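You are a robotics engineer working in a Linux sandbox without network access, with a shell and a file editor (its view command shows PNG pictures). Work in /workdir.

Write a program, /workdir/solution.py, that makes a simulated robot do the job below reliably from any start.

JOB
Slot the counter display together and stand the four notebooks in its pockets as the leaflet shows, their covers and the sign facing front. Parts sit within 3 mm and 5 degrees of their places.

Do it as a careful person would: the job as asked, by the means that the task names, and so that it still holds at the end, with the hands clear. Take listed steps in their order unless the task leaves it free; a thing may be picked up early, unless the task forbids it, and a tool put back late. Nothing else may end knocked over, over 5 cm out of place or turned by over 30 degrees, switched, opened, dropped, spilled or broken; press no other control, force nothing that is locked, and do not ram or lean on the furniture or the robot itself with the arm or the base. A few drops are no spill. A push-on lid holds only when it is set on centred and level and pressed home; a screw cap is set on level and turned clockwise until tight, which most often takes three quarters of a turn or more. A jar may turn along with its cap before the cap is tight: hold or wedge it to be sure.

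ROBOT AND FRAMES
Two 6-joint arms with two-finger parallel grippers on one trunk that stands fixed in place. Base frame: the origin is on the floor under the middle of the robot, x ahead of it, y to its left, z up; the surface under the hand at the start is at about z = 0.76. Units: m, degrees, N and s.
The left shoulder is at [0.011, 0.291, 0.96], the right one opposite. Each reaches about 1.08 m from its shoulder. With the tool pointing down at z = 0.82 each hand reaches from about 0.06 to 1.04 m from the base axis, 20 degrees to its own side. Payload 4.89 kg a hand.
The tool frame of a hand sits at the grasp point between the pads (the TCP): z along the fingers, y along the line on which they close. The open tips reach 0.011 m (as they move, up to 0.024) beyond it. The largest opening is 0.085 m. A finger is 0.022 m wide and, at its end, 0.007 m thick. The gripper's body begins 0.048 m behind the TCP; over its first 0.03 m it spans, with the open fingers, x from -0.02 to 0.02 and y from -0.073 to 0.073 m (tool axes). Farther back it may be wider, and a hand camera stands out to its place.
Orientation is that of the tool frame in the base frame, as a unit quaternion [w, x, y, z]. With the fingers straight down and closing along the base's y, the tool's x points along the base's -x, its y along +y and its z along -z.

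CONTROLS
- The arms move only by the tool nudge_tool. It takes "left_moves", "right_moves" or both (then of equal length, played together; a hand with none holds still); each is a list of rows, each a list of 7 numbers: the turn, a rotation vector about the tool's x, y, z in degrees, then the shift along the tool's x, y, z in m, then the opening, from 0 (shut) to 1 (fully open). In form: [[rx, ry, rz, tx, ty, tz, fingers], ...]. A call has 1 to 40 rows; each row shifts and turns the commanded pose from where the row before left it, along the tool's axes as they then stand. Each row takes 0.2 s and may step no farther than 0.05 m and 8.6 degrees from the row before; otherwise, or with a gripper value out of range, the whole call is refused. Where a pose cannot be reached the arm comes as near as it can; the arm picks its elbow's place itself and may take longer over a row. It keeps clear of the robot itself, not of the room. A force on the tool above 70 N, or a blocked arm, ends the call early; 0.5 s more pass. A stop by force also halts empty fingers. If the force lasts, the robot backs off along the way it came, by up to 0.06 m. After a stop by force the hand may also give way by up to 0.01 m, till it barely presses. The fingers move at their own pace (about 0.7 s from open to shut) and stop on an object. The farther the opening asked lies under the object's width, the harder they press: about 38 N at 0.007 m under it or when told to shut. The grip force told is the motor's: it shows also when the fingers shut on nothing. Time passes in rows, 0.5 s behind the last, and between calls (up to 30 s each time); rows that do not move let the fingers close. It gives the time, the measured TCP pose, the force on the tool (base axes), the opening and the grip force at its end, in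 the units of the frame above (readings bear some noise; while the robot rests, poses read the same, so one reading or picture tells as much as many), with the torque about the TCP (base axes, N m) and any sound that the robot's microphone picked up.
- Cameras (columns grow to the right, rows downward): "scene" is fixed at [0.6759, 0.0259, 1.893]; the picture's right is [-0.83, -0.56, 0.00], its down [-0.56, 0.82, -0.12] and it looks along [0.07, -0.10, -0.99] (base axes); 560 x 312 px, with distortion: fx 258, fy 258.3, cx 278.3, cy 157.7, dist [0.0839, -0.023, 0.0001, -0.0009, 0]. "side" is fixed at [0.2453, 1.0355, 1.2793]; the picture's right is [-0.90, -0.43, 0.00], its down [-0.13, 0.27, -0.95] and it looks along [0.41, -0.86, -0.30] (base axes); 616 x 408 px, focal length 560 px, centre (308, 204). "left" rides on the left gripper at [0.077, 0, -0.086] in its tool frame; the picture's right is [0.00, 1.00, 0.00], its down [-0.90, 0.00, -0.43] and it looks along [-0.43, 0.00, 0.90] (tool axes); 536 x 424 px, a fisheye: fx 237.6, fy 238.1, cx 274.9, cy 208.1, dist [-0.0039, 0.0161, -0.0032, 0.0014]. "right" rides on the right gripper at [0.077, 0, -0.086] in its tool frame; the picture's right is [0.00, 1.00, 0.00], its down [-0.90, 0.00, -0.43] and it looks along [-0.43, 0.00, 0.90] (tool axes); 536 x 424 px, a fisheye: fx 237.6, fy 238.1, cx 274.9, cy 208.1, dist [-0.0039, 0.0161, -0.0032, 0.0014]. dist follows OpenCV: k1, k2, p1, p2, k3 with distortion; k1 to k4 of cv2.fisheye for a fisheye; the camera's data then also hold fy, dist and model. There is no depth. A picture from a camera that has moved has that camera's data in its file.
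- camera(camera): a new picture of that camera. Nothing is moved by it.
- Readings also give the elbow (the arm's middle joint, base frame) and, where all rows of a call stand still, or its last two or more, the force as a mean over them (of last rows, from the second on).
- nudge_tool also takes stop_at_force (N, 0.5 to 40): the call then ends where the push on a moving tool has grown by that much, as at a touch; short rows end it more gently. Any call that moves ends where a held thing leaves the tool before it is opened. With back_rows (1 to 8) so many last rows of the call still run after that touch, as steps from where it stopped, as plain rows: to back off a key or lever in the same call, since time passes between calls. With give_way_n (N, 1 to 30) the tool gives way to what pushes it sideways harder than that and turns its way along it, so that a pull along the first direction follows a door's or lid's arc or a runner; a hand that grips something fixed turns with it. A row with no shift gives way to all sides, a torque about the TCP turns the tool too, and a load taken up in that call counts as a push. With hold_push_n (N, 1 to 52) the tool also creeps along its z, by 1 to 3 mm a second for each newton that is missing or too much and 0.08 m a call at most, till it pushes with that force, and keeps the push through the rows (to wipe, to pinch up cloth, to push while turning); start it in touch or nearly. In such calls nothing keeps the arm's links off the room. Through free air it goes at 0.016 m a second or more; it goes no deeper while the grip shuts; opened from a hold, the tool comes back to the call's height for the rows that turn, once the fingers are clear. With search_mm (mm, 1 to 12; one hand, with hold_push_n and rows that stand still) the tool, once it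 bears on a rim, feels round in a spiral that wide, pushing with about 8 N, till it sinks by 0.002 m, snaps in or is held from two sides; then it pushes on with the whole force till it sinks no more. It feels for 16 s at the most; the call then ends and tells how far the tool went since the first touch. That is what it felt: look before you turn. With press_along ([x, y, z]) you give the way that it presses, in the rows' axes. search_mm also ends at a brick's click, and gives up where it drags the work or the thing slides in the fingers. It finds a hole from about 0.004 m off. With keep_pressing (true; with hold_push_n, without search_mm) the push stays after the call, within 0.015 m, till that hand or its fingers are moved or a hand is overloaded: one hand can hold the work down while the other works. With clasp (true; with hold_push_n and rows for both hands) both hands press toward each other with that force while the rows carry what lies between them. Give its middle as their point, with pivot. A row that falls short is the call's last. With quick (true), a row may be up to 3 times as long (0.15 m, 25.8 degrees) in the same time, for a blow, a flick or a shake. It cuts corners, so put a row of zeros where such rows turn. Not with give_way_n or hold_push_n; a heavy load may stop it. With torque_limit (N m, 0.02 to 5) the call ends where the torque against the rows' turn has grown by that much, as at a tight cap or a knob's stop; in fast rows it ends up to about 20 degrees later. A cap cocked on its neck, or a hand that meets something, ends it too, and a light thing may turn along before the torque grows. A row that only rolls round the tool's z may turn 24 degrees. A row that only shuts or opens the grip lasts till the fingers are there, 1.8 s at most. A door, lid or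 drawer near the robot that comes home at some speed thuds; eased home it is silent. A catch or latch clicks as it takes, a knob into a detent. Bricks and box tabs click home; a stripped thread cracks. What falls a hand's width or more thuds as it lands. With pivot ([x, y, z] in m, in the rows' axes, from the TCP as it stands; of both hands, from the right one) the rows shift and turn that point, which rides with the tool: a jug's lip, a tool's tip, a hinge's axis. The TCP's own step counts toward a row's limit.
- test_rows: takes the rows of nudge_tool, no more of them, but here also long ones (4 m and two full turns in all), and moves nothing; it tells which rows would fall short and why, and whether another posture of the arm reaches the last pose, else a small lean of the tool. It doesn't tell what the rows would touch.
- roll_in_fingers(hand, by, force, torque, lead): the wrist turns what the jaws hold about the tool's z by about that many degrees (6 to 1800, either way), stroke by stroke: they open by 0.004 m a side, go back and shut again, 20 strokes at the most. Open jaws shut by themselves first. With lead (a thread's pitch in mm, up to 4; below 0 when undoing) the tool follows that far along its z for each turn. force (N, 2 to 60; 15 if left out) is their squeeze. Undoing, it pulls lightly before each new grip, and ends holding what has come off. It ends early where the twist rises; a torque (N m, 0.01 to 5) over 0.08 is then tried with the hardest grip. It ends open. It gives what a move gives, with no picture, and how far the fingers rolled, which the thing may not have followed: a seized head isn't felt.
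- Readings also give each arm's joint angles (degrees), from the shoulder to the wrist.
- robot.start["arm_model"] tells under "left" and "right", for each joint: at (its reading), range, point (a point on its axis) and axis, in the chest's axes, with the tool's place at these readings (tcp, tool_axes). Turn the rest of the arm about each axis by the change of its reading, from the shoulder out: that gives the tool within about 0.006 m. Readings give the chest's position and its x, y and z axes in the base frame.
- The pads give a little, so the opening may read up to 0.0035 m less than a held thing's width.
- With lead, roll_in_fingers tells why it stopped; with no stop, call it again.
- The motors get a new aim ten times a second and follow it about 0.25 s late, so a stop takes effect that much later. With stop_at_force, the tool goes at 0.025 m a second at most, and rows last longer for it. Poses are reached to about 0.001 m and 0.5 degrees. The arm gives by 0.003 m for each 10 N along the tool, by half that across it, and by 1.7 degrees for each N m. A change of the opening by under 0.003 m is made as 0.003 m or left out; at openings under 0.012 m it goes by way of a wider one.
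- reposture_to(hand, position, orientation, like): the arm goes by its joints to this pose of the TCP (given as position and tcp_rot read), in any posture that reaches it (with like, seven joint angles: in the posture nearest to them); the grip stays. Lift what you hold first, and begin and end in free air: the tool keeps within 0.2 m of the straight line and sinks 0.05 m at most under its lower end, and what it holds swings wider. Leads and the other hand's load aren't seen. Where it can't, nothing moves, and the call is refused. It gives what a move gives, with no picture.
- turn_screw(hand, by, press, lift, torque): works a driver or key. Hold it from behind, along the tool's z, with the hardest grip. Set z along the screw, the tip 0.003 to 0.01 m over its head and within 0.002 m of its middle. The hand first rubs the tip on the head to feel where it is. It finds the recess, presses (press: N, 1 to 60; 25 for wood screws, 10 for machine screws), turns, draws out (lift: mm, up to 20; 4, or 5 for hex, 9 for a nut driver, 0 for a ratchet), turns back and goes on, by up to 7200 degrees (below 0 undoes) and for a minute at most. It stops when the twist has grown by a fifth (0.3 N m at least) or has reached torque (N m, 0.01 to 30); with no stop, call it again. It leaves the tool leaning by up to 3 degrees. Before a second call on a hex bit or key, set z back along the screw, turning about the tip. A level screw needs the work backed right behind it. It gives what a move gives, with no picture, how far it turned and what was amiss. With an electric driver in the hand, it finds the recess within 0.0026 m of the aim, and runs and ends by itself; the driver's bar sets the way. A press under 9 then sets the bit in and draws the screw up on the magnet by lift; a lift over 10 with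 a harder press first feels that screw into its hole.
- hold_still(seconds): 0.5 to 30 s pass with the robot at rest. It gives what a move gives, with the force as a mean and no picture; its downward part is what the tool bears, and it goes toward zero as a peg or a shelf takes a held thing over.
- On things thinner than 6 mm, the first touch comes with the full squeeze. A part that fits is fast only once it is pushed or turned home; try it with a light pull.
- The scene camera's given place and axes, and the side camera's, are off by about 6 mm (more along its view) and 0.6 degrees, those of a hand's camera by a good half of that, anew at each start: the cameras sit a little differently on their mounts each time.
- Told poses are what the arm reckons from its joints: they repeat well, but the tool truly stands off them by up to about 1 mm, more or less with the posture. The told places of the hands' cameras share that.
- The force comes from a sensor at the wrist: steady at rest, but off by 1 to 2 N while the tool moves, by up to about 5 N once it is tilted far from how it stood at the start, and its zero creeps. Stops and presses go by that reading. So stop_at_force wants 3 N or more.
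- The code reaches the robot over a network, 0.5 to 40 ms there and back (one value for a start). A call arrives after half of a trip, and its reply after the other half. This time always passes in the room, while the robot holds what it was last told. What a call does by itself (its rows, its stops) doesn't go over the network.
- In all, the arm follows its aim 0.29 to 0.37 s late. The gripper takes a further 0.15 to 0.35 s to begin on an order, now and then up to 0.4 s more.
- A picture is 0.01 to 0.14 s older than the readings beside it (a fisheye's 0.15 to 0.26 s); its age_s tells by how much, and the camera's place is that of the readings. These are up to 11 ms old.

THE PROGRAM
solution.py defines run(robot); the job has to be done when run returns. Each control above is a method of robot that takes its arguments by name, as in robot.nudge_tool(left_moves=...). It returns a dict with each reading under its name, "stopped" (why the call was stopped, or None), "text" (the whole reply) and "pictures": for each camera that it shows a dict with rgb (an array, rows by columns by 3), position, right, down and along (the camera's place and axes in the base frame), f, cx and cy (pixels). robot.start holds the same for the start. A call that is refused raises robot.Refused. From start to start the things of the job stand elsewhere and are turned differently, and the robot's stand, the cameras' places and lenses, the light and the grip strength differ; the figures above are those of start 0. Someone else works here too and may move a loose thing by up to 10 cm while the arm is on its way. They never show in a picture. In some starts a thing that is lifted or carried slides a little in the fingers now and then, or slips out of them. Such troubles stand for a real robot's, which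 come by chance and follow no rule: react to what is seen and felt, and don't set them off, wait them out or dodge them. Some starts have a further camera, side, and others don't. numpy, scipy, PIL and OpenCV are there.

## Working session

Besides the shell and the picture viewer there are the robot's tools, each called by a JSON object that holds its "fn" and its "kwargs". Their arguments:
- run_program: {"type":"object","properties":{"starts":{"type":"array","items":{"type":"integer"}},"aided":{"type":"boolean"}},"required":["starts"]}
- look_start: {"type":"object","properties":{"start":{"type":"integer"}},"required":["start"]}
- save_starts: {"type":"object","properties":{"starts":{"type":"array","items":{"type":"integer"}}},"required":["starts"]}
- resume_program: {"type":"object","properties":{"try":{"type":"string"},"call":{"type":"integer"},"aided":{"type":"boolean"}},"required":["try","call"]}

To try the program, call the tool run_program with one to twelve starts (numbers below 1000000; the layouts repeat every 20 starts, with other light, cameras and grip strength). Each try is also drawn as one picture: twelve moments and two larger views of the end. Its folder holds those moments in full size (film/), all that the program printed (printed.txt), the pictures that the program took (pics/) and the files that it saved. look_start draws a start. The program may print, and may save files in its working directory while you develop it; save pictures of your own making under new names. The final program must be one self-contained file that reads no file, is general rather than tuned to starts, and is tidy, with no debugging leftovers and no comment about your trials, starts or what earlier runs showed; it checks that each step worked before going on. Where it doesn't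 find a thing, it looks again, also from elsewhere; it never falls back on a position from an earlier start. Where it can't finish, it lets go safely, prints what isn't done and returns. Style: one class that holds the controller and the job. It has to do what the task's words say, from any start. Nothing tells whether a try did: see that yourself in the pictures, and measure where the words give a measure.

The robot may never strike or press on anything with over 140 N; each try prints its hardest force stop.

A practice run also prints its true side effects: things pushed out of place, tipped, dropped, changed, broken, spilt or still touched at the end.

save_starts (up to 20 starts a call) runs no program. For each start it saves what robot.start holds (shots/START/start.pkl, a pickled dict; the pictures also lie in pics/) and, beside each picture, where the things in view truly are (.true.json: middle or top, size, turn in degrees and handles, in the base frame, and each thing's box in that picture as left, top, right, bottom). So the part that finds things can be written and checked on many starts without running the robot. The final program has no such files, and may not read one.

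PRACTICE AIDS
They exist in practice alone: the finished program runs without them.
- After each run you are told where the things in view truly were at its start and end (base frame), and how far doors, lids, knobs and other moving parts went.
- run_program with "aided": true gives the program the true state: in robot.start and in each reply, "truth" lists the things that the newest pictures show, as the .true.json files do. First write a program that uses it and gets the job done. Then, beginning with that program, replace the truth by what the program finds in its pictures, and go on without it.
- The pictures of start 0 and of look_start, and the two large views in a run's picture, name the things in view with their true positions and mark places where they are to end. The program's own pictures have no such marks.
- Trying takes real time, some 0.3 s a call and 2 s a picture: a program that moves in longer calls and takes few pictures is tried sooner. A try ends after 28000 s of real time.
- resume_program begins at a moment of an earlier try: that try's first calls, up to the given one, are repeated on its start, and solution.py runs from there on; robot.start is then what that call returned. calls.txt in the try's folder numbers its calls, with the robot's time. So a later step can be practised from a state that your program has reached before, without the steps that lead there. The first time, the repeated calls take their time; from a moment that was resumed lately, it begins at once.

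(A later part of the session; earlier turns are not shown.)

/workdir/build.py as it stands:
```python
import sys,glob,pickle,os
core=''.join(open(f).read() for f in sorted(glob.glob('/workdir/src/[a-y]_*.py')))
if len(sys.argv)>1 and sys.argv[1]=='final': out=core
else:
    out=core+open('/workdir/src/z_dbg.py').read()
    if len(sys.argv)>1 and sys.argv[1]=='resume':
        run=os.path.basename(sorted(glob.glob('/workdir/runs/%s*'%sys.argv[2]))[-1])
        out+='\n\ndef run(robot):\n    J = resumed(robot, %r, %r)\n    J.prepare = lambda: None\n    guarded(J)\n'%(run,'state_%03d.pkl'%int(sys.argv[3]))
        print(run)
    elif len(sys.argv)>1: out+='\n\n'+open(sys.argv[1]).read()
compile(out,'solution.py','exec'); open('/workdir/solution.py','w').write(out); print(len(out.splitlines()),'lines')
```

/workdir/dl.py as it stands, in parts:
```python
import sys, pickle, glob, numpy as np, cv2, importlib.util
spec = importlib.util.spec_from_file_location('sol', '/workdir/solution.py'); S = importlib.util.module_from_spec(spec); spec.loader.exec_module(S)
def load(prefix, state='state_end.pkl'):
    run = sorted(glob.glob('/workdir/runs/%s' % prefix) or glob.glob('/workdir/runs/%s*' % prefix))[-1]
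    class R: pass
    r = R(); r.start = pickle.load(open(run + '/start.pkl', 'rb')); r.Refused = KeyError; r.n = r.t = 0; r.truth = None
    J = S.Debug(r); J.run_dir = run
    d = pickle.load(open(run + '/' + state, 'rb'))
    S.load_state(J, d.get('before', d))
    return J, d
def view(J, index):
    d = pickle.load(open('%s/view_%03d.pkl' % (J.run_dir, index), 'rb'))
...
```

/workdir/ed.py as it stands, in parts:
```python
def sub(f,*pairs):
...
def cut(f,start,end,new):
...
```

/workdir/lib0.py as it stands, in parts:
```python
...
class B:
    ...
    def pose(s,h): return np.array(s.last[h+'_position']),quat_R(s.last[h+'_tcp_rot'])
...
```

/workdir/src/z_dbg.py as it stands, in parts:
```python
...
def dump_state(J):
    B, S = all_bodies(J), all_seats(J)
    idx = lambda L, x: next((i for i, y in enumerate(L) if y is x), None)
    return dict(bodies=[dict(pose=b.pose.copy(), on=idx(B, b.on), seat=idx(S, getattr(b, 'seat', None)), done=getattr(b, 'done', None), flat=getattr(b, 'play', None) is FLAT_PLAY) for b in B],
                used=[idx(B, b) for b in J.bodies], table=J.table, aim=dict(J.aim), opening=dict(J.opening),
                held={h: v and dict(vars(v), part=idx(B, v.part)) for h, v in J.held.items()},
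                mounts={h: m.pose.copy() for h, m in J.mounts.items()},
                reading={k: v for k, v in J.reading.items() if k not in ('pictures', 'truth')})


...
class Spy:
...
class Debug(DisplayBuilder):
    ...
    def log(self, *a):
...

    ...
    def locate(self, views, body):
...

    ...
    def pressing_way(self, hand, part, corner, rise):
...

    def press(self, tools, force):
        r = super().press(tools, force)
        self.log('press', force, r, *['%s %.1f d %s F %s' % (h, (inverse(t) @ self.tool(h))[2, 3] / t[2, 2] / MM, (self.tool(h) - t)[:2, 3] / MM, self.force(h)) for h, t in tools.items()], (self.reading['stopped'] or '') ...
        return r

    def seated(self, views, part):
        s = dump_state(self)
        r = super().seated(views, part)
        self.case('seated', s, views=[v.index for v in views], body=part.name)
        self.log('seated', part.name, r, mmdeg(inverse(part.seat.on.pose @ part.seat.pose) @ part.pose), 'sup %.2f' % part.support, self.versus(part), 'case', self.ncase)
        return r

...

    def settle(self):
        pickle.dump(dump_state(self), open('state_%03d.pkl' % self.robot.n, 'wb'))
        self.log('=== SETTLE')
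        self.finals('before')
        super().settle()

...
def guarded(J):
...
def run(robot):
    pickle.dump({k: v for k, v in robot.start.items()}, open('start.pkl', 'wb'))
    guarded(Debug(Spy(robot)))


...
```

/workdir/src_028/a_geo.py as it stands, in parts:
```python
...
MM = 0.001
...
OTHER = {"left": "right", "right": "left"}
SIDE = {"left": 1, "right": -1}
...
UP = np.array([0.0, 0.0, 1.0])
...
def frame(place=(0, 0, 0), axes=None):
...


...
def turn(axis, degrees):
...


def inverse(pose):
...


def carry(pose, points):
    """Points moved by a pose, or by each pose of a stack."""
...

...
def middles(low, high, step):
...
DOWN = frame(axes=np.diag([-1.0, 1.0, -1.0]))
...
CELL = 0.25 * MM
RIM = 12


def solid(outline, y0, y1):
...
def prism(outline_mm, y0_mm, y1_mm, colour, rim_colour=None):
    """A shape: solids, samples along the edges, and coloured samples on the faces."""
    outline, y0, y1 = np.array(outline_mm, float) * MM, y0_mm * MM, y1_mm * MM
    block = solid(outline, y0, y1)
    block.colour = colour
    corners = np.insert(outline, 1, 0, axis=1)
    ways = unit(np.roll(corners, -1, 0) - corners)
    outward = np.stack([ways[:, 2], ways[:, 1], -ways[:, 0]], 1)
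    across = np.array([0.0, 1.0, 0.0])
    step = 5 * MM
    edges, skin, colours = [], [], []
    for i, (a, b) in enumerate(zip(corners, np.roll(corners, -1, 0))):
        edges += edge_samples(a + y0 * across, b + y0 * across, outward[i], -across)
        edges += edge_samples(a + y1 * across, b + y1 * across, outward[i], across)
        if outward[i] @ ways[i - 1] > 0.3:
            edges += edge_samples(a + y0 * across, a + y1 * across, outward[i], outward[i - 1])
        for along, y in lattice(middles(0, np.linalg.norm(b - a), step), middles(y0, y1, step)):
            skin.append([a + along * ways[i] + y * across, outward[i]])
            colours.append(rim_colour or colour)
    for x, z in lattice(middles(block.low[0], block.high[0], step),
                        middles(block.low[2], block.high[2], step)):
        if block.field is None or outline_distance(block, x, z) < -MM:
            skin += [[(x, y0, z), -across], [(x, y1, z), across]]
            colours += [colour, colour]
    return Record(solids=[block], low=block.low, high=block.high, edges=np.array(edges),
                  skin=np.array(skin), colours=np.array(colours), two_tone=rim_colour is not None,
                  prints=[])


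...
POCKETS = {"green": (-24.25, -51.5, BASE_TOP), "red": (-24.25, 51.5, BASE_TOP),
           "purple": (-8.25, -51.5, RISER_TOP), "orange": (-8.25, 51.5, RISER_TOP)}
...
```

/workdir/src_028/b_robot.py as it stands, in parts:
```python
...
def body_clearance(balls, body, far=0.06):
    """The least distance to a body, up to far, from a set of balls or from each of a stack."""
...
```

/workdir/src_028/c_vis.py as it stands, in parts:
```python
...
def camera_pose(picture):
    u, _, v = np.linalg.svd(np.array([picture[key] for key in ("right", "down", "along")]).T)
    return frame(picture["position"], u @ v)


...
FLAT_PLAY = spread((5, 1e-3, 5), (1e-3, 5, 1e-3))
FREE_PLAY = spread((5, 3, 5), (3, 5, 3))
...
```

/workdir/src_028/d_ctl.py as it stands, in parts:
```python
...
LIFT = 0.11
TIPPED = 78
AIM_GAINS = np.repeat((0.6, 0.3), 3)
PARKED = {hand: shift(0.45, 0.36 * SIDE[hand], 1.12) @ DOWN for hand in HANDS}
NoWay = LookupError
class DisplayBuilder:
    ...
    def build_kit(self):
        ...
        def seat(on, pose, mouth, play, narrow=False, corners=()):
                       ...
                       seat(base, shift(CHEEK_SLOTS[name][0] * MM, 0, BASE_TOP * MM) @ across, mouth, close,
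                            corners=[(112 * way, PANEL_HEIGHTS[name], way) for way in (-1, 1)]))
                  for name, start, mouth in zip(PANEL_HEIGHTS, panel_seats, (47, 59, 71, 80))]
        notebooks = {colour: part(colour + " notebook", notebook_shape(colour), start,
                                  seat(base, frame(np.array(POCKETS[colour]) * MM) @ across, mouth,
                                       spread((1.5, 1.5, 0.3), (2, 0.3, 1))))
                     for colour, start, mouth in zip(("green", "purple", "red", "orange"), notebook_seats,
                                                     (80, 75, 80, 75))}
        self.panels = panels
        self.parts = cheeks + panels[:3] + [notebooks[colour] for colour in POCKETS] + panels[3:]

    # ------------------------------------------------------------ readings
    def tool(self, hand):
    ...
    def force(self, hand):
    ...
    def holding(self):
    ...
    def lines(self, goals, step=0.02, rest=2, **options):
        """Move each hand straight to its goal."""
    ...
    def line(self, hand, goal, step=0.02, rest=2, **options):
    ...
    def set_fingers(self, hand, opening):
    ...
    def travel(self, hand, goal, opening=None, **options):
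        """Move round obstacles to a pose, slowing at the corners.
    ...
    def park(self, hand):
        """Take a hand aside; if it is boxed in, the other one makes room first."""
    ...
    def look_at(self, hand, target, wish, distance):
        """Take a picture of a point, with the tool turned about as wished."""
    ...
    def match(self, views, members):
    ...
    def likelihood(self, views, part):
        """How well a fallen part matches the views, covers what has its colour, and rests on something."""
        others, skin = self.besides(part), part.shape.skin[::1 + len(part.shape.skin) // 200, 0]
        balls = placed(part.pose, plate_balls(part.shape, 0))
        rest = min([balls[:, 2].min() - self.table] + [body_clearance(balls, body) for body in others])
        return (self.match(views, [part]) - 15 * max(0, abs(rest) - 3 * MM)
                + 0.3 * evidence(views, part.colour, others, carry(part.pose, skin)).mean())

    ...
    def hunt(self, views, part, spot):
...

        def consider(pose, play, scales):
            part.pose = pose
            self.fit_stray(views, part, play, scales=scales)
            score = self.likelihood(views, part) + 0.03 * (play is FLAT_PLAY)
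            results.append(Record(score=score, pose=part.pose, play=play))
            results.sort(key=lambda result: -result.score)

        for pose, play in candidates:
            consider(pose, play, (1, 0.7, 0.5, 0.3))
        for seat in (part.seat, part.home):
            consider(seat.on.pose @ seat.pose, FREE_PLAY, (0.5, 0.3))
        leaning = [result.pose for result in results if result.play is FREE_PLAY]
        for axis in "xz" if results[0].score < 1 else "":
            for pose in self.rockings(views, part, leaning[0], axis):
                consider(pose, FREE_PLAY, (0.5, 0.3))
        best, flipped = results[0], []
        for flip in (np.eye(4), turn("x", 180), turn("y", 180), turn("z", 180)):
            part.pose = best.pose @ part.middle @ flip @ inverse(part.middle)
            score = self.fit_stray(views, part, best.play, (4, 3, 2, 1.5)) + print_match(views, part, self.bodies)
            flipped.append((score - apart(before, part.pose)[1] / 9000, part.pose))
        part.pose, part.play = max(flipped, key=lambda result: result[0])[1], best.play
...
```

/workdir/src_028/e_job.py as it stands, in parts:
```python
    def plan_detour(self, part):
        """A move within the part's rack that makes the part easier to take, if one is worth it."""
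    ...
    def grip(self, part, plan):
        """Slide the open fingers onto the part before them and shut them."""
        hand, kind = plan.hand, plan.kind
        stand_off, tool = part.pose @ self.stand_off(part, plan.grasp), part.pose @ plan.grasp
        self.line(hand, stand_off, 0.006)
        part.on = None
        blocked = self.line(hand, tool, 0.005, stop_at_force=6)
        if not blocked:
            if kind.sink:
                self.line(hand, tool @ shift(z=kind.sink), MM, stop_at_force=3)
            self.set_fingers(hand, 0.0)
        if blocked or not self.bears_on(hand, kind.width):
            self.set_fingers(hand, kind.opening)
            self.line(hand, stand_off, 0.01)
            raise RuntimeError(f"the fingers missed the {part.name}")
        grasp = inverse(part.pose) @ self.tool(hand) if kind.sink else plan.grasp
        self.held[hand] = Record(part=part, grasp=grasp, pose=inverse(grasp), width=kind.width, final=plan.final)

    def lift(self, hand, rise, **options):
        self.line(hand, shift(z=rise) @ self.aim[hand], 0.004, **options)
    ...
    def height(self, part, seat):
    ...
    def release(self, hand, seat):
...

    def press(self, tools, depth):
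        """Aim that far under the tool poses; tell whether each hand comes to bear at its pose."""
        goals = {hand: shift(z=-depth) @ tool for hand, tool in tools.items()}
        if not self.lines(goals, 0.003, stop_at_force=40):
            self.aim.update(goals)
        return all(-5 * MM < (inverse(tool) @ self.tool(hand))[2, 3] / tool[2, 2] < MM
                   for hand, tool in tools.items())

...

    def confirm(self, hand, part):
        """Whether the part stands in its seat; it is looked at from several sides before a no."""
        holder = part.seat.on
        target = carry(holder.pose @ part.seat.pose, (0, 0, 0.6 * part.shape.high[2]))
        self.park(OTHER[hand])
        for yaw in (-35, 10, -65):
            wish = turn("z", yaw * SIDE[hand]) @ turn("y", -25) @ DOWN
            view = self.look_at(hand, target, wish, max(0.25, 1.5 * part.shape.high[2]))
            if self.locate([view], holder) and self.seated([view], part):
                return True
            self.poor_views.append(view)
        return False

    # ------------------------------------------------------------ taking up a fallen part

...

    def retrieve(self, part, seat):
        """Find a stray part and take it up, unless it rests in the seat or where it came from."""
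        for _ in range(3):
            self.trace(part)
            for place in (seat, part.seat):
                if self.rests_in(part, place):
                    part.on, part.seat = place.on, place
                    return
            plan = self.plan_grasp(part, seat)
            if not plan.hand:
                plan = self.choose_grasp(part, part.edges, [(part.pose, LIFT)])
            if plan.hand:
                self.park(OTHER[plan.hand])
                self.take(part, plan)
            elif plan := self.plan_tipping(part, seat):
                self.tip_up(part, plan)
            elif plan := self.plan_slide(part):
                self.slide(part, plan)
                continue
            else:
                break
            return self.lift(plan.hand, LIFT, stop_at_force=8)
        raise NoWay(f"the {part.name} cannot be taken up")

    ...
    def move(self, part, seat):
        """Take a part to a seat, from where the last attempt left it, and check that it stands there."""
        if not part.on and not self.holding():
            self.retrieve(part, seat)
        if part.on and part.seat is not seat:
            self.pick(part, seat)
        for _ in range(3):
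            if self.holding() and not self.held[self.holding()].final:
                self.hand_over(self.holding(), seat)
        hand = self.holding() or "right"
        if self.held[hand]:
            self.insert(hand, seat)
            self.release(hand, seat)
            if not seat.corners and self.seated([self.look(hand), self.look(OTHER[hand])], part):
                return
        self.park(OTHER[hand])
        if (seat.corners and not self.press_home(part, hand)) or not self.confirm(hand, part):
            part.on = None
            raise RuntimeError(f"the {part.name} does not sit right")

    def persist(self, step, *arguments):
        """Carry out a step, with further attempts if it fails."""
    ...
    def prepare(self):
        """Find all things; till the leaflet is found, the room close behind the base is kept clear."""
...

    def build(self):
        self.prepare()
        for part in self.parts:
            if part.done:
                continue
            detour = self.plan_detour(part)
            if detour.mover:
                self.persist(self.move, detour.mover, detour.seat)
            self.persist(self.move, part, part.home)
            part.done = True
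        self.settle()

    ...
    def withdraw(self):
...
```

```bash
cd /workdir && sed -n 125,250p src/b_robot.py && cat ed.py
```

```text
    wag = angle_about(axes[4], down0, down)
    roll = angle_about(axes[5], arm.tool[:3, 0], spun(axes[4], -wag, across))
    centre = arm.limits.mean(1)
    joints = arm.at + np.stack([pan, lift, bend, nod, wag, roll], 1)
    joints = (joints - centre + np.pi) % (2 * np.pi) - np.pi + centre
    ease = np.minimum(joints - arm.limits[:, 0], arm.limits[:, 1] - joints).min(1) / DEG
    ease = np.minimum(ease, np.arccos(np.abs(np.cos(joints[:, 4]))) / DEG - 12)
    return joints, np.where(cosine < 1, ease, -1)


def placed(poses, balls):
    """Balls carried by a pose or by a stack of poses."""
    centres = carry(poses, balls[:, :3])
    return np.concatenate([centres, np.broadcast_to(balls[:, 3:], centres.shape[:-1] + (1,))], -1)


def plate_balls(shape, radius):
    """Balls along a plate's rim, and fewer on its faces."""
    rim = shape.skin[np.abs(shape.skin[:, 1, 1]) < 0.5, 0]
    return np.insert(np.concatenate([rim[::2], shape.skin[::23, 0]]), 3, radius, 1)


def body_clearance(balls, body, far=0.06):
    """The least distance to a body, up to far, from a set of balls or from each of a stack."""
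    local = carry(inverse(body.pose), balls[..., :3])
    beyond = np.maximum(body.shape.low - local, local - body.shape.high)
    near = np.maximum(np.maximum(beyond[..., 0], beyond[..., 1]), beyond[..., 2]) - balls[..., 3] < far
    room = np.full(near.shape, far)
    if near.any():
        distances = [solid_distance(block, local[near]) for block in body.shape.solids]
        room[near] = np.minimum(far, np.min(distances, 0) - balls[near][:, 3])
    return room.min(-1)


def ball_clearance(balls, others, far=0.06):
    """The least distance to other balls, up to far, from a set of balls or from each of a stack."""
    def near(first, second):
        low, high = (second[:, :3] - second[:, 3:]).min(0), (second[:, :3] + second[:, 3:]).max(0)
        return np.maximum(low - first[..., :3], first[..., :3] - high).max(-1) - first[..., 3] < far

    room = np.full(balls.shape[:-1], far)
    others = others[near(others, balls.reshape(-1, 4))]
    close = near(balls, others) if len(others) else False
    if np.any(close):
        distances = (cdist(balls[close][:, :3], others[:, :3]) - others[:, 3]).min(1)
        room[close] = np.minimum(far, distances - balls[close][:, 3])
    return room.min(-1)


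def find_way(start, goal, samples, free_between):
    """Corners of a free way between two sets of joint angles, grown from both ends; or None."""
    trees = [[start]], [[goal]]
    for sample in samples:
        chains = [min(tree, key=lambda chain: np.linalg.norm((chain[-1] - sample) * LEVERS))
                  for tree in trees]
        linked = [free_between(chain[-1], sample) for chain in chains]
        if all(linked):
            way = chains[0] + [sample] + chains[1][::-1]
            for i in 2 * list(range(len(way) - 2, 0, -1)):
                if i < len(way) - 1 and free_between(way[i - 1], way[i + 1]):
                    del way[i]
            return way
        for tree, chain, link in zip(trees, chains, linked):
            if link:
                tree.append(chain + [sample])
    return None


def face_grasps(shape):
    """Tool poses, in a plate's frame, that pinch its faces; those on the middle of its top cost least."""
    block = shape.solids[0]
    size = block.high - block.low
    step = 6 * MM if size[0] < 0.1 else 10 * MM
    spots = lattice(around(block.high[0] + step, step), block.high[2] + 8 * MM
                    - np.arange(0, size[2] + 16 * MM, 4 * MM))
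    pad = np.insert(lattice(middles(-0.011, 0.011, 4 * MM), middles(-0.0135, 0.024, 4 * MM)), 1, 0, 1)
    palm = np.array([(x, 0, -0.056) for x in around(0.04, 0.01)]
                    + [(x, 0, -0.068) for x in around(0.036, 0.012) + 0.084])
    poses, costs = [], []
    for lean, flip in lattice(np.arange(-180, 180, 15), (0, 180)):
        tools = np.tile(turn("y", lean) @ DOWN @ turn("z", flip), (len(spots), 1, 1))
        tools[:, [0, 2], 3] = spots
        share = np.mean(solid_distance(block, carry(tools, pad)) < 0, 1)
        free = solid_distance(block, carry(tools, palm)).min(1) > 5 * MM
        entry = solid_distance(block, carry(tools, np.array([[0, 0, -0.012]])))[:, 0] > -8 * MM
        cost = 3 * np.maximum(0, 0.65 - share) + 0.5 * (abs(lean) * DEG + np.abs(spots[:, 0]) / block.high[0])
        keep = free & entry & (share > 0.33)
        poses.append(tools[keep])
        costs.append(cost[keep])
    return Record(poses=np.concatenate(poses), costs=np.concatenate(costs), width=size[1],
                  opening=size[1] + FINGER_ROOM, sink=0.0)


def edge_grasps(shape):
    """Tool poses that bring the open finger tips to a face of a plate, beside two opposite edges.

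    From there they sink past the edges. Only a cheek's tab and a low enough panel fit between them."""
    if shape.high[0] < 0.046 + CELL:
        width, across, spots = 0.05, 0, [(0, 0, z * MM) for z in (4, 1)]
    else:
        width, across = shape.high[2], 90
        spots = [(x * MM, 0, width / 2) for x in (-80, -60, -40, 40, 60, 80) if width < FULL_GAP - 4 * MM]
    opening = min(FULL_GAP, width + FINGER_ROOM)
    options = lattice(range(len(spots)), (-90, 90), (-90, 90), around(30, 10))
    poses = [frame(spots[int(spot)]) @ turn("y", across) @ turn("x", face) @ turn("z", flip)
             @ shift(z=-shape.high[1] - 0.011 * abs(np.sin(lean * DEG))) @ turn("y", lean)
             @ shift(z=-finger_tip(opening))
             for spot, face, flip, lean in options]
    return Record(poses=np.reshape(poses, (-1, 4, 4)), costs=np.abs(options[:, 3]) / 30, width=width,
                  opening=opening, sink=8 * MM)


def tip_pose(lean, yaw, toward):
    """A shut hand that leans away from a thing which lies along x, before (1) or behind (-1) it.

    The tip's corner nearest to the thing is at the origin; with the thing before it, the hand is
    raised till its lowest corner is level with the origin."""
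    tool = turn("y", -toward * lean) @ turn("z", yaw) @ DOWN
    corners = carry(tool, TIP_CORNERS)
    x, _, z = corners[np.argmax(toward * corners[:, 0])]
    return shift(-x, 0, -(corners[:, 2].min() if toward > 0 else z)) @ tool
def sub(f,*pairs):
    s=open(f).read()
    for a,b in pairs:
        assert s.count(a)==1,(s.count(a),a)
        s=s.replace(a,b)
    open(f,'w').write(s)
def cut(f,start,end,new):
    s=open(f).read(); i=s.index(start); j=s.index(end,i) if end else len(s)
    open(f,'w').write(s[:i]+new+s[j:])
A,B,C,D,E,Z=['/workdir/src/'+n for n in ('a_geo.py','b_robot.py','c_vis.py','d_ctl.py','e_job.py','z_dbg.py')]
```

```bash
cd /workdir && python3 - <<'E'
from ed import *
sub(B,('''def ball_clearance(balls, others, far=0.06):''','''def crossing(plate, bodies):
    """The area of a plate's middle plane that lies inside the bodies."""
    face = plate.shape.skin[plate.shape.skin[:, 1, 1] > 0.5, 0]
    face = (face + np.random.default_rng(0).uniform(-SKIN / 2, SKIN / 2, face.shape)) * (1, 0, 1)
    points = np.insert(carry(plate.pose, face), 3, 0, 1)[:, None]
    return SKIN ** 2 * sum(np.sum(body_clearance(points, body) < -MM) for body in bodies)


def ball_clearance(balls, others, far=0.06):'''))
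sub(A,('RIM = 12\n','RIM = 12\nSKIN = 5 * MM\n'),('    step = 5 * MM\n',''),
 ('np.linalg.norm(b - a), step), middles(y0, y1, step))','np.linalg.norm(b - a), SKIN), middles(y0, y1, SKIN))'),
 ('block.high[0], step),\n                        middles(block.low[2], block.high[2], step))','block.high[0], SKIN),\n                        middles(block.low[2], block.high[2], SKIN))'))
sub(D,('''        return (self.match(views, [part]) - 15 * max(0, abs(rest) - 3 * MM)
''','''        return (self.match(views, [part]) - 15 * max(0, abs(rest) - 3 * MM) - min(0.15, 250 * crossing(part, others))
'''),
('''            score = self.likelihood(views, part) + 0.03 * (play is FLAT_PLAY)
''','''            score = self.likelihood(views, part) + 0.03 * (play is not FREE_PLAY)
'''),
('''            consider(seat.on.pose @ seat.pose, FREE_PLAY, (0.5, 0.3))
''','''            consider(seat.on.pose @ seat.pose, FREE_PLAY, (0.5, 0.3))
            consider(seat.on.pose @ seat.pose, 2 * seat.play, ())
'''),
('''        self.panels = panels
        self.parts = cheeks + panels[:3] + [notebooks[colour] for colour in POCKETS] + panels[3:]
''','''        self.panels, self.notebooks = panels[:3], [notebooks[colour] for colour in POCKETS]
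        self.parts = cheeks + self.panels + self.notebooks + panels[3:]
'''))
sub(E,('''        self.line(hand, stand_off, 0.006)
        part.on = None
''','''        self.line(hand, stand_off, 0.006)
        part.on, unloaded = None, self.force(hand)
'''),
('''        self.held[hand] = Record(part=part, grasp=grasp, pose=inverse(grasp), width=kind.width, final=plan.final)
''','''        self.held[hand] = Record(part=part, grasp=grasp, pose=inverse(grasp), width=kind.width,
                                 final=plan.final, unloaded=unloaded)
'''),
('''            return self.lift(plan.hand, LIFT, stop_at_force=8)
''','''            return self.draw_out(plan.hand, seat)
'''),
('''    def retrieve(self, part, seat):''','''    def draw_out(self, hand, seat):
        """Lift a part that was taken up; one that brings more than its weight along is fast in the seat."""
        start = self.aim[hand]
        self.lift(hand, 0.02, stop_at_force=8)
        if (self.held[hand].unloaded - self.force(hand))[2] < HEAVIEST_PART:
            self.lift(hand, LIFT - 0.02, stop_at_force=8)
        else:
            self.line(hand, start, 0.002, stop_at_force=8)
            self.release(hand, seat)

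    def retrieve(self, part, seat):'''))
cut(E,'    def press(self, tools, depth):','    def seated(self','''    def press(self, tools, push):
        """Aim off the tool poses by a push; give how far over its pose each hand comes to bear."""
        goals = {hand: frame(push) @ tool for hand, tool in tools.items()}
        if not self.lines(goals, 0.003, stop_at_force=40):
            self.aim.update(goals)
        return np.array([(inverse(tools[hand]) @ self.tool(hand))[2, 3] / tools[hand][2, 2]
                         for hand in HANDS if hand in tools])

    def bear_down(self, tools):
        """Press ever harder till the hands are at their poses; tell whether they bear about there.

        Leaning cheeks wedge a panel with one end high; a push toward that end sets them upright."""
        aside = 0.0
        for depth in (0.009, 0.012, 0.015, 0.019):
            heights = self.press(tools, aside * self.base.pose[:3, 1] - depth * UP)
            if heights.max() < MM:
                break
            aside = np.clip(aside + heights[0] - heights[-1], -3 * MM, 3 * MM)
        return heights.min() > -5 * MM and heights.mean() < 2.5 * MM

    def press_home(self, part, first="left"):
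        """Press a part straight down, a panel at both ends at once; tell whether it stands on the base."""
        rise, before, over, tools = max(0.0, self.height(part, part.seat)) + 0.018, {}, {}, {}
        corners = dict(zip(HANDS if len(part.seat.corners) == 2 else [first], part.seat.corners))
        for hand in sorted(corners, key=lambda hand: hand != first):
            before[hand], over[hand], tools[hand] = self.pressing_way(hand, part, corners[hand], rise)
            self.set_fingers(hand, 0.0)
            self.travel(hand, before[hand])
        home = not self.lines(over, 0.005, stop_at_force=5) and self.bear_down(tools)
        self.lines(over, 0.005, 0)
        self.lines(before, 0.01)
        part.pose = part.seat.on.pose @ part.seat.pose
        return home

''')
cut(E,'    def confirm(self, hand, part):','    # ------------------------------------------------------------ taking up a fallen','''    def unseated(self, hand, parts):
        """Those of the parts of one holder that none of several views shows in their seats."""
        holder = parts[0].seat.on
        self.park(OTHER[hand])
        for yaw in (-35, 10, -65):
            target = np.mean([(holder.pose @ part.seat.pose @ part.middle)[:3, 3] for part in parts], 0)
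            wish = turn("z", yaw * SIDE[hand]) @ turn("y", -25) @ DOWN
            view = self.look_at(hand, target + 0.02 * UP, wish, max(0.28, 1.5 * parts[0].shape.high[2]))
            if self.locate([view], holder):
                parts = [part for part in parts if not self.seated([view], part)]
            if not parts:
                break
            self.poor_views.append(view)
        return parts

''')
sub(E,('''        if (seat.corners and not self.press_home(part, hand)) or not self.confirm(hand, part):
            part.on = None
''','''        sits = self.press_home(part, hand) if seat.corners else not self.unseated(hand, [part])
        if not sits:
            part.on = None
'''))
cut(E,'    def settle(self):','    def build(self):','''    def mend(self, part):
        part.on, part.done = None, False
        self.persist(self.move, part, part.home)
        part.done = True

    def settle(self):
        """Press the panels home once more, since each that goes in may lift the others, and see
        that the notebooks still stand in their pockets."""
        for panel in self.panels[::-1]:
            if not self.persist(self.press_home, panel):
                self.mend(panel)
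        for notebook in self.persist(self.unseated, "right", self.notebooks):
            self.mend(notebook)

''')
sub(D,('TIPPED = 78\n','TIPPED = 78\nHEAVIEST_PART = 2.8\n'))
sub(Z,('''    def press(self, tools, force):
        r = super().press(tools, force)
        self.log('press', force, r,''','''    def draw_out(self, hand, seat):
        f = self.held[hand].unloaded
        super().draw_out(hand, seat)
        self.log('draw_out', bool(self.held[hand]), 'dF', self.force(hand) - f)

    def mend(self, part):
        self.log('!!! mend', part.name)
        super().mend(part)

    def press(self, tools, force):
        r = super().press(tools, force)
        self.log('press', force / MM, r / MM,'''))
E
cat > x30.py <<'E'
CHANCE = 0.45


class Dropper(Debug):
    fuse, phase = None, None

    def move(self, part, seat):
        if not hasattr(part, 'drawn') and seat is part.home:
            part.drawn = True
            self.fuse = self.rng.choice(['lift', 'carry', 'carry', 'hover']) if self.rng.random() < CHANCE else None
            self.share = dict(lift=self.rng.uniform(0.85, 1), carry=self.rng.uniform(0.1, 0.9), hover=self.rng.uniform(0.8, 1)).get(self.fuse)
        return super().move(part, seat)

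    def lift(self, hand, rise, **options):
        self.phase = 'lift'
        super().lift(hand, rise, **options)

    def insert(self, hand, seat):
        self.phase = 'carry'
        super().insert(hand, seat)

    def send(self, paths, **options):
        hand, phase, self.phase = self.holding(), self.phase, None
        if self.fuse and hand in paths and phase == ('lift' if self.fuse == 'lift' else 'carry'):
            poses, part = paths[hand], self.held[hand].part
            k = max(1, int(self.share * (len(poses) - 2)))
            super().send({hand: poses[:k]}, **options)
            self.log('!!! DROP', part.name, self.fuse, '%.2f' % self.share, (inverse(self.base.pose) @ part.pose @ part.middle)[:3, 3] / MM)
            self.fuse = None
            self.set_fingers(hand, 0.02)
            self.set_fingers(hand, 0.0)
            return 'a held thing left the tool'
        return super().send(paths, **options)

    def build(self):
        self.prepare()
        for part in self.parts:
            try:
                detour = self.plan_detour(part)
                if detour.mover:
                    self.persist(self.move, detour.mover, detour.seat)
                self.persist(self.move, part, part.home)
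                part.done = True
            except self.troubles as trouble:
                self.log('!!! LOST', part.name, repr(trouble))
                self.withdraw()
                if part.on is not self.base and 'cheek' in part.name or 'base' in repr(trouble):
                    return
        if all(part.done for part in self.parts):
            self.settle()


def run(robot):
    pickle.dump({k: v for k, v in robot.start.items()}, open('start.pkl', 'wb'))
    J = Dropper(Spy(robot))
    J.rng = np.random.default_rng(int(abs(robot.start['pictures']['scene']['position'][0]) * 1e5))
    guarded(J)
E
python3 build.py && python3 t_hunt.py 028_start37:55 028_start37:59 024 027 2>&1 | cut -c1-200
```

```text
2537 lines
024_start11 030 right cheek True [0.89 0.63] sup 0.68 print 0.00 lik 0.97 normal [ 0.   -0.02 -1.  ] vs truth [ 1.26  0.35 -0.42] yaw -13.8 tilt 90 12s
024_start11 033 right cheek True [0.94 0.63] sup 0.76 print 0.00 lik 1.01 normal [-0.01 -0.02 -1.  ] vs truth [ 0.18 -0.8   0.59] yaw -13.8 tilt 90 12s
024_start11 036 right cheek True [0.95 0.72] sup 0.82 print 0.00 lik 1.05 normal [ 0.01 -0.02 -1.  ] vs truth [ 0.84  0.64 -0.27] yaw -13.2 tilt 90 10s
024_start11 039 right cheek True [0.96 0.77] sup 0.88 print 0.00 lik 1.07 normal [ 0.    0.02 -1.  ] vs truth [ 0.44 -0.47 -0.14] yaw -13.2 tilt 90 11s
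024_start11 042 right cheek True [0.95 0.72] sup 0.80 print 0.00 lik 1.07 normal [-0.   -0.02 -1.  ] vs truth [ 0.89 -0.03  0.09] yaw -13.8 tilt 90 9s
024_start11 045 right cheek False [0.32 0.14] sup 0.35 print 0.00 lik -0.03 normal [-0.  1.  0.] vs truth [-46.54 -32.45  65.65] yaw -3.9 tilt 90 11s
024_start11 048 right cheek True [0.94 0.71] sup 0.81 print 0.00 lik 1.03 normal [ 0.01 -0.01 -1.  ] vs truth [ 1.03  0.95 -0.23] yaw -13.2 tilt 90 9s
024_start11 051 right cheek True [0.96 0.76] sup 0.87 print 0.00 lik 1.08 normal [-0.    0.02 -1.  ] vs truth [ 0.73 -0.46 -0.28] yaw -13.2 tilt 90 9s
024_start11 054 right cheek True [0.95 0.73] sup 0.83 print 0.00 lik 1.07 normal [ 0. -0. -1.] vs truth [ 0.82 -0.35 -0.4 ] yaw -13.4 tilt 90 9s
024_start11 057 right cheek True [0.93 0.63] sup 0.77 print 0.00 lik 1.01 normal [-0.02 -0.02 -1.  ] vs truth [ 0.28 -0.59  0.37] yaw -13.6 tilt 90 11s
024_start11 060 right cheek True [0.94 0.73] sup 0.81 print 0.00 lik 1.04 normal [ 0.01 -0.01 -1.  ] vs truth [ 1.23  0.88 -0.49] yaw -13.2 tilt 90 9s
024_start11 063 right cheek True [0.96 0.76] sup 0.88 print 0.00 lik 1.07 normal [ 0.    0.02 -1.  ] vs truth [ 0.55 -0.46 -0.17] yaw -13.3 tilt 90 10s
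024_start11 066 right cheek True [0.95 0.72] sup 0.81 print 0.00 lik 1.06 normal [-0.01 -0.01 -1.  ] vs truth [ 0.59 -0.43  0.3 ] yaw -13.6 tilt 90 10s
024_start11 069 right cheek True [0.94 0.63] sup 0.74 print 0.00 lik 1.02 normal [-0.01 -0.02 -1.  ] vs truth [ 0.18 -0.79  0.27] yaw -13.6 tilt 90 12s
024_start11 072 right cheek True [0.95 0.71] sup 0.83 print 0.00 lik 1.04 normal [ 0.01 -0.01 -1.  ] vs truth [ 1.07  0.66 -0.25] yaw -13.2 tilt 90 10s
024_start11 075 right cheek True [0.97 0.76] sup 0.86 print 0.00 lik 1.07 normal [ 0.    0.03 -1.  ] vs truth [ 0.82 -0.55 -0.59] yaw -13.2 tilt 90 12s
024_start13 066 red notebook True [0.74 0.67] sup 0.78 print 0.10 lik 0.78 normal [1.   0.01 0.01] vs truth [-1.83  0.56  1.16] yaw 37.7 tilt 90 11s
024_start13 070 red notebook True [0.93 0.81] sup 0.60 print 0.16 lik 1.11 normal [ 0.  0. -1.] vs truth [-1.41 -2.73 -2.28] yaw -0.2 tilt 90 9s
024_start13 074 red notebook True [0.93 0.82] sup 0.60 print 0.20 lik 1.12 normal [-0. -0. -1.] vs truth [-0.74 -2.34 -2.28] yaw -0.3 tilt 90 10s
024_start13 078 red notebook True [0.93 0.82] sup 0.52 print 0.15 lik 1.11 normal [ 0. -0. -1.] vs truth [-1.45 -2.03 -2.28] yaw 0.5 tilt 90 9s
024_start13 082 red notebook True [0.93 0.81] sup 0.66 print 0.15 lik 1.11 normal [-0. -0. -1.] vs truth [-1.26 -1.69 -2.29] yaw 0.2 tilt 90 10s
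024_start19 022 middle cheek True [0.94 0.6 ] sup 0.65 print 0.00 lik 1.01 normal [-0.25 -0.01 -0.97] vs truth [0.49 0.45 0.61] yaw 11.0 tilt 103 10s
024_start3 040 medium panel True [0.99 0.76] sup 0.70 print 0.00 lik 1.12 normal [ 0.87  0.01 -0.49] vs truth [-0.86 -0.26  0.01] yaw 0.3 tilt 31 11s
024_start3 044 medium panel True [1.   0.82] sup 0.90 print 0.00 lik 1.10 normal [ 0.87 -0.01 -0.49] vs truth [-0.54 -0.17  0.24] yaw -0.4 tilt 31 13s
024_start3 048 medium panel True [0.99 0.79] sup 0.77 print 0.00 lik 1.12 normal [ 0.86  0.   -0.5 ] vs truth [-0.04 -0.03 -0.21] yaw 0.1 tilt 31 10s
024_start3 052 medium panel True [1.   0.83] sup 0.88 print 0.00 lik 1.10 normal [ 0.88 -0.01 -0.48] vs truth [ 0.   -0.1  -0.89] yaw -0.3 tilt 30 13s
024_start3 057 medium panel True [1.   0.78] sup 0.81 print 0.00 lik 1.14 normal [ 0.81 -0.   -0.59] vs truth [-1.24  0.04 -0.45] yaw -0.0 tilt 38 10s
027_start9 016 left cheek True [0.94 0.7 ] sup 0.79 print 0.00 lik 1.05 normal [-0.2  -0.07  0.98] vs truth [-0.15  0.21  0.49] yaw -33.1 tilt 79 10s
027_start9 021 left cheek True [0.95 0.62] sup 0.72 print 0.00 lik 1.01 normal [-0.  0.  1.] vs truth [-0.58 -0.35 -1.54] yaw -2.3 tilt 90 10s
027_start9 033 medium panel True [1.   0.76] sup 0.89 print 0.00 lik 1.17 normal [-0.  0. -1.] vs truth [ 0.44  0.15 -1.54] yaw 0.3 tilt 90 11s
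027_start9 043 tall panel True [1.   0.69] sup 0.82 print 0.00 lik 1.13 normal [0. 0. 1.] vs truth [-0.34 -0.44 -1.55] yaw -0.2 tilt 90 11s
027_start9 055 sign True [1.   0.81] sup 0.85 print 0.00 lik 1.19 normal [0. 0. 1.] vs truth [ 0.36 -0.43 -1.52] yaw 0.3 tilt 90 12s
027_start9 056 sign True [1.  0.8] sup 0.87 print 0.00 lik 1.20 normal [ 0. -0.  1.] vs truth [ 0.22 -0.8  -1.54] yaw 0.0 tilt 90 11s
027_start9 057 sign True [1.   0.81] sup 0.86 print 0.00 lik 1.20 normal [ 0. -0.  1.] vs truth [-0.3  -0.11 -1.52] yaw -0.1 tilt 90 11s
028_start37 055 tall panel True [0.93 0.77] sup 0.81 print 0.00 lik 0.98 normal [ 1.   -0.01 -0.01] vs truth [-0.43  0.36  0.16] yaw -0.3 tilt 1 9s
028_start37 059 tall panel True [0.96 0.77] sup 0.73 print 0.00 lik 1.03 normal [ 0.99 -0.01  0.14] vs truth [4.42 0.26 1.18] yaw -0.4 tilt 2 10s
```

```bash
cd /workdir && python3 - <<'E'
from ed import *
sub(D,('''        def consider(pose, play, scales):''','''        def consider(pose, play, scales, favour=0.0):'''),
('''            score = self.likelihood(views, part) + 0.03 * (play is not FREE_PLAY)
            results.append(Record(score=score, pose=part.pose, play=play))
''','''            results.append(Record(score=self.likelihood(views, part) + favour, pose=part.pose, play=play))
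'''),
('''            consider(pose, play, (1, 0.7, 0.5, 0.3))
''','''            consider(pose, play, (1, 0.7, 0.5, 0.3), 0.03 * (play is FLAT_PLAY))
'''),
('''2 * seat.play, ())''','''2 * seat.play, (), 0.07)'''))
E
python3 build.py && python3 t_hunt.py 028_start37:59 2>&1 | cut -c1-200; python3 build.py x30.py
```

```text
2536 lines
028_start37 059 tall panel True [0.91 0.8 ] sup 0.87 print 0.00 lik 1.01 normal [ 1.   -0.01  0.03] vs truth [-1.25  0.38  0.53] yaw -0.5 tilt 2 10s
2595 lines
```

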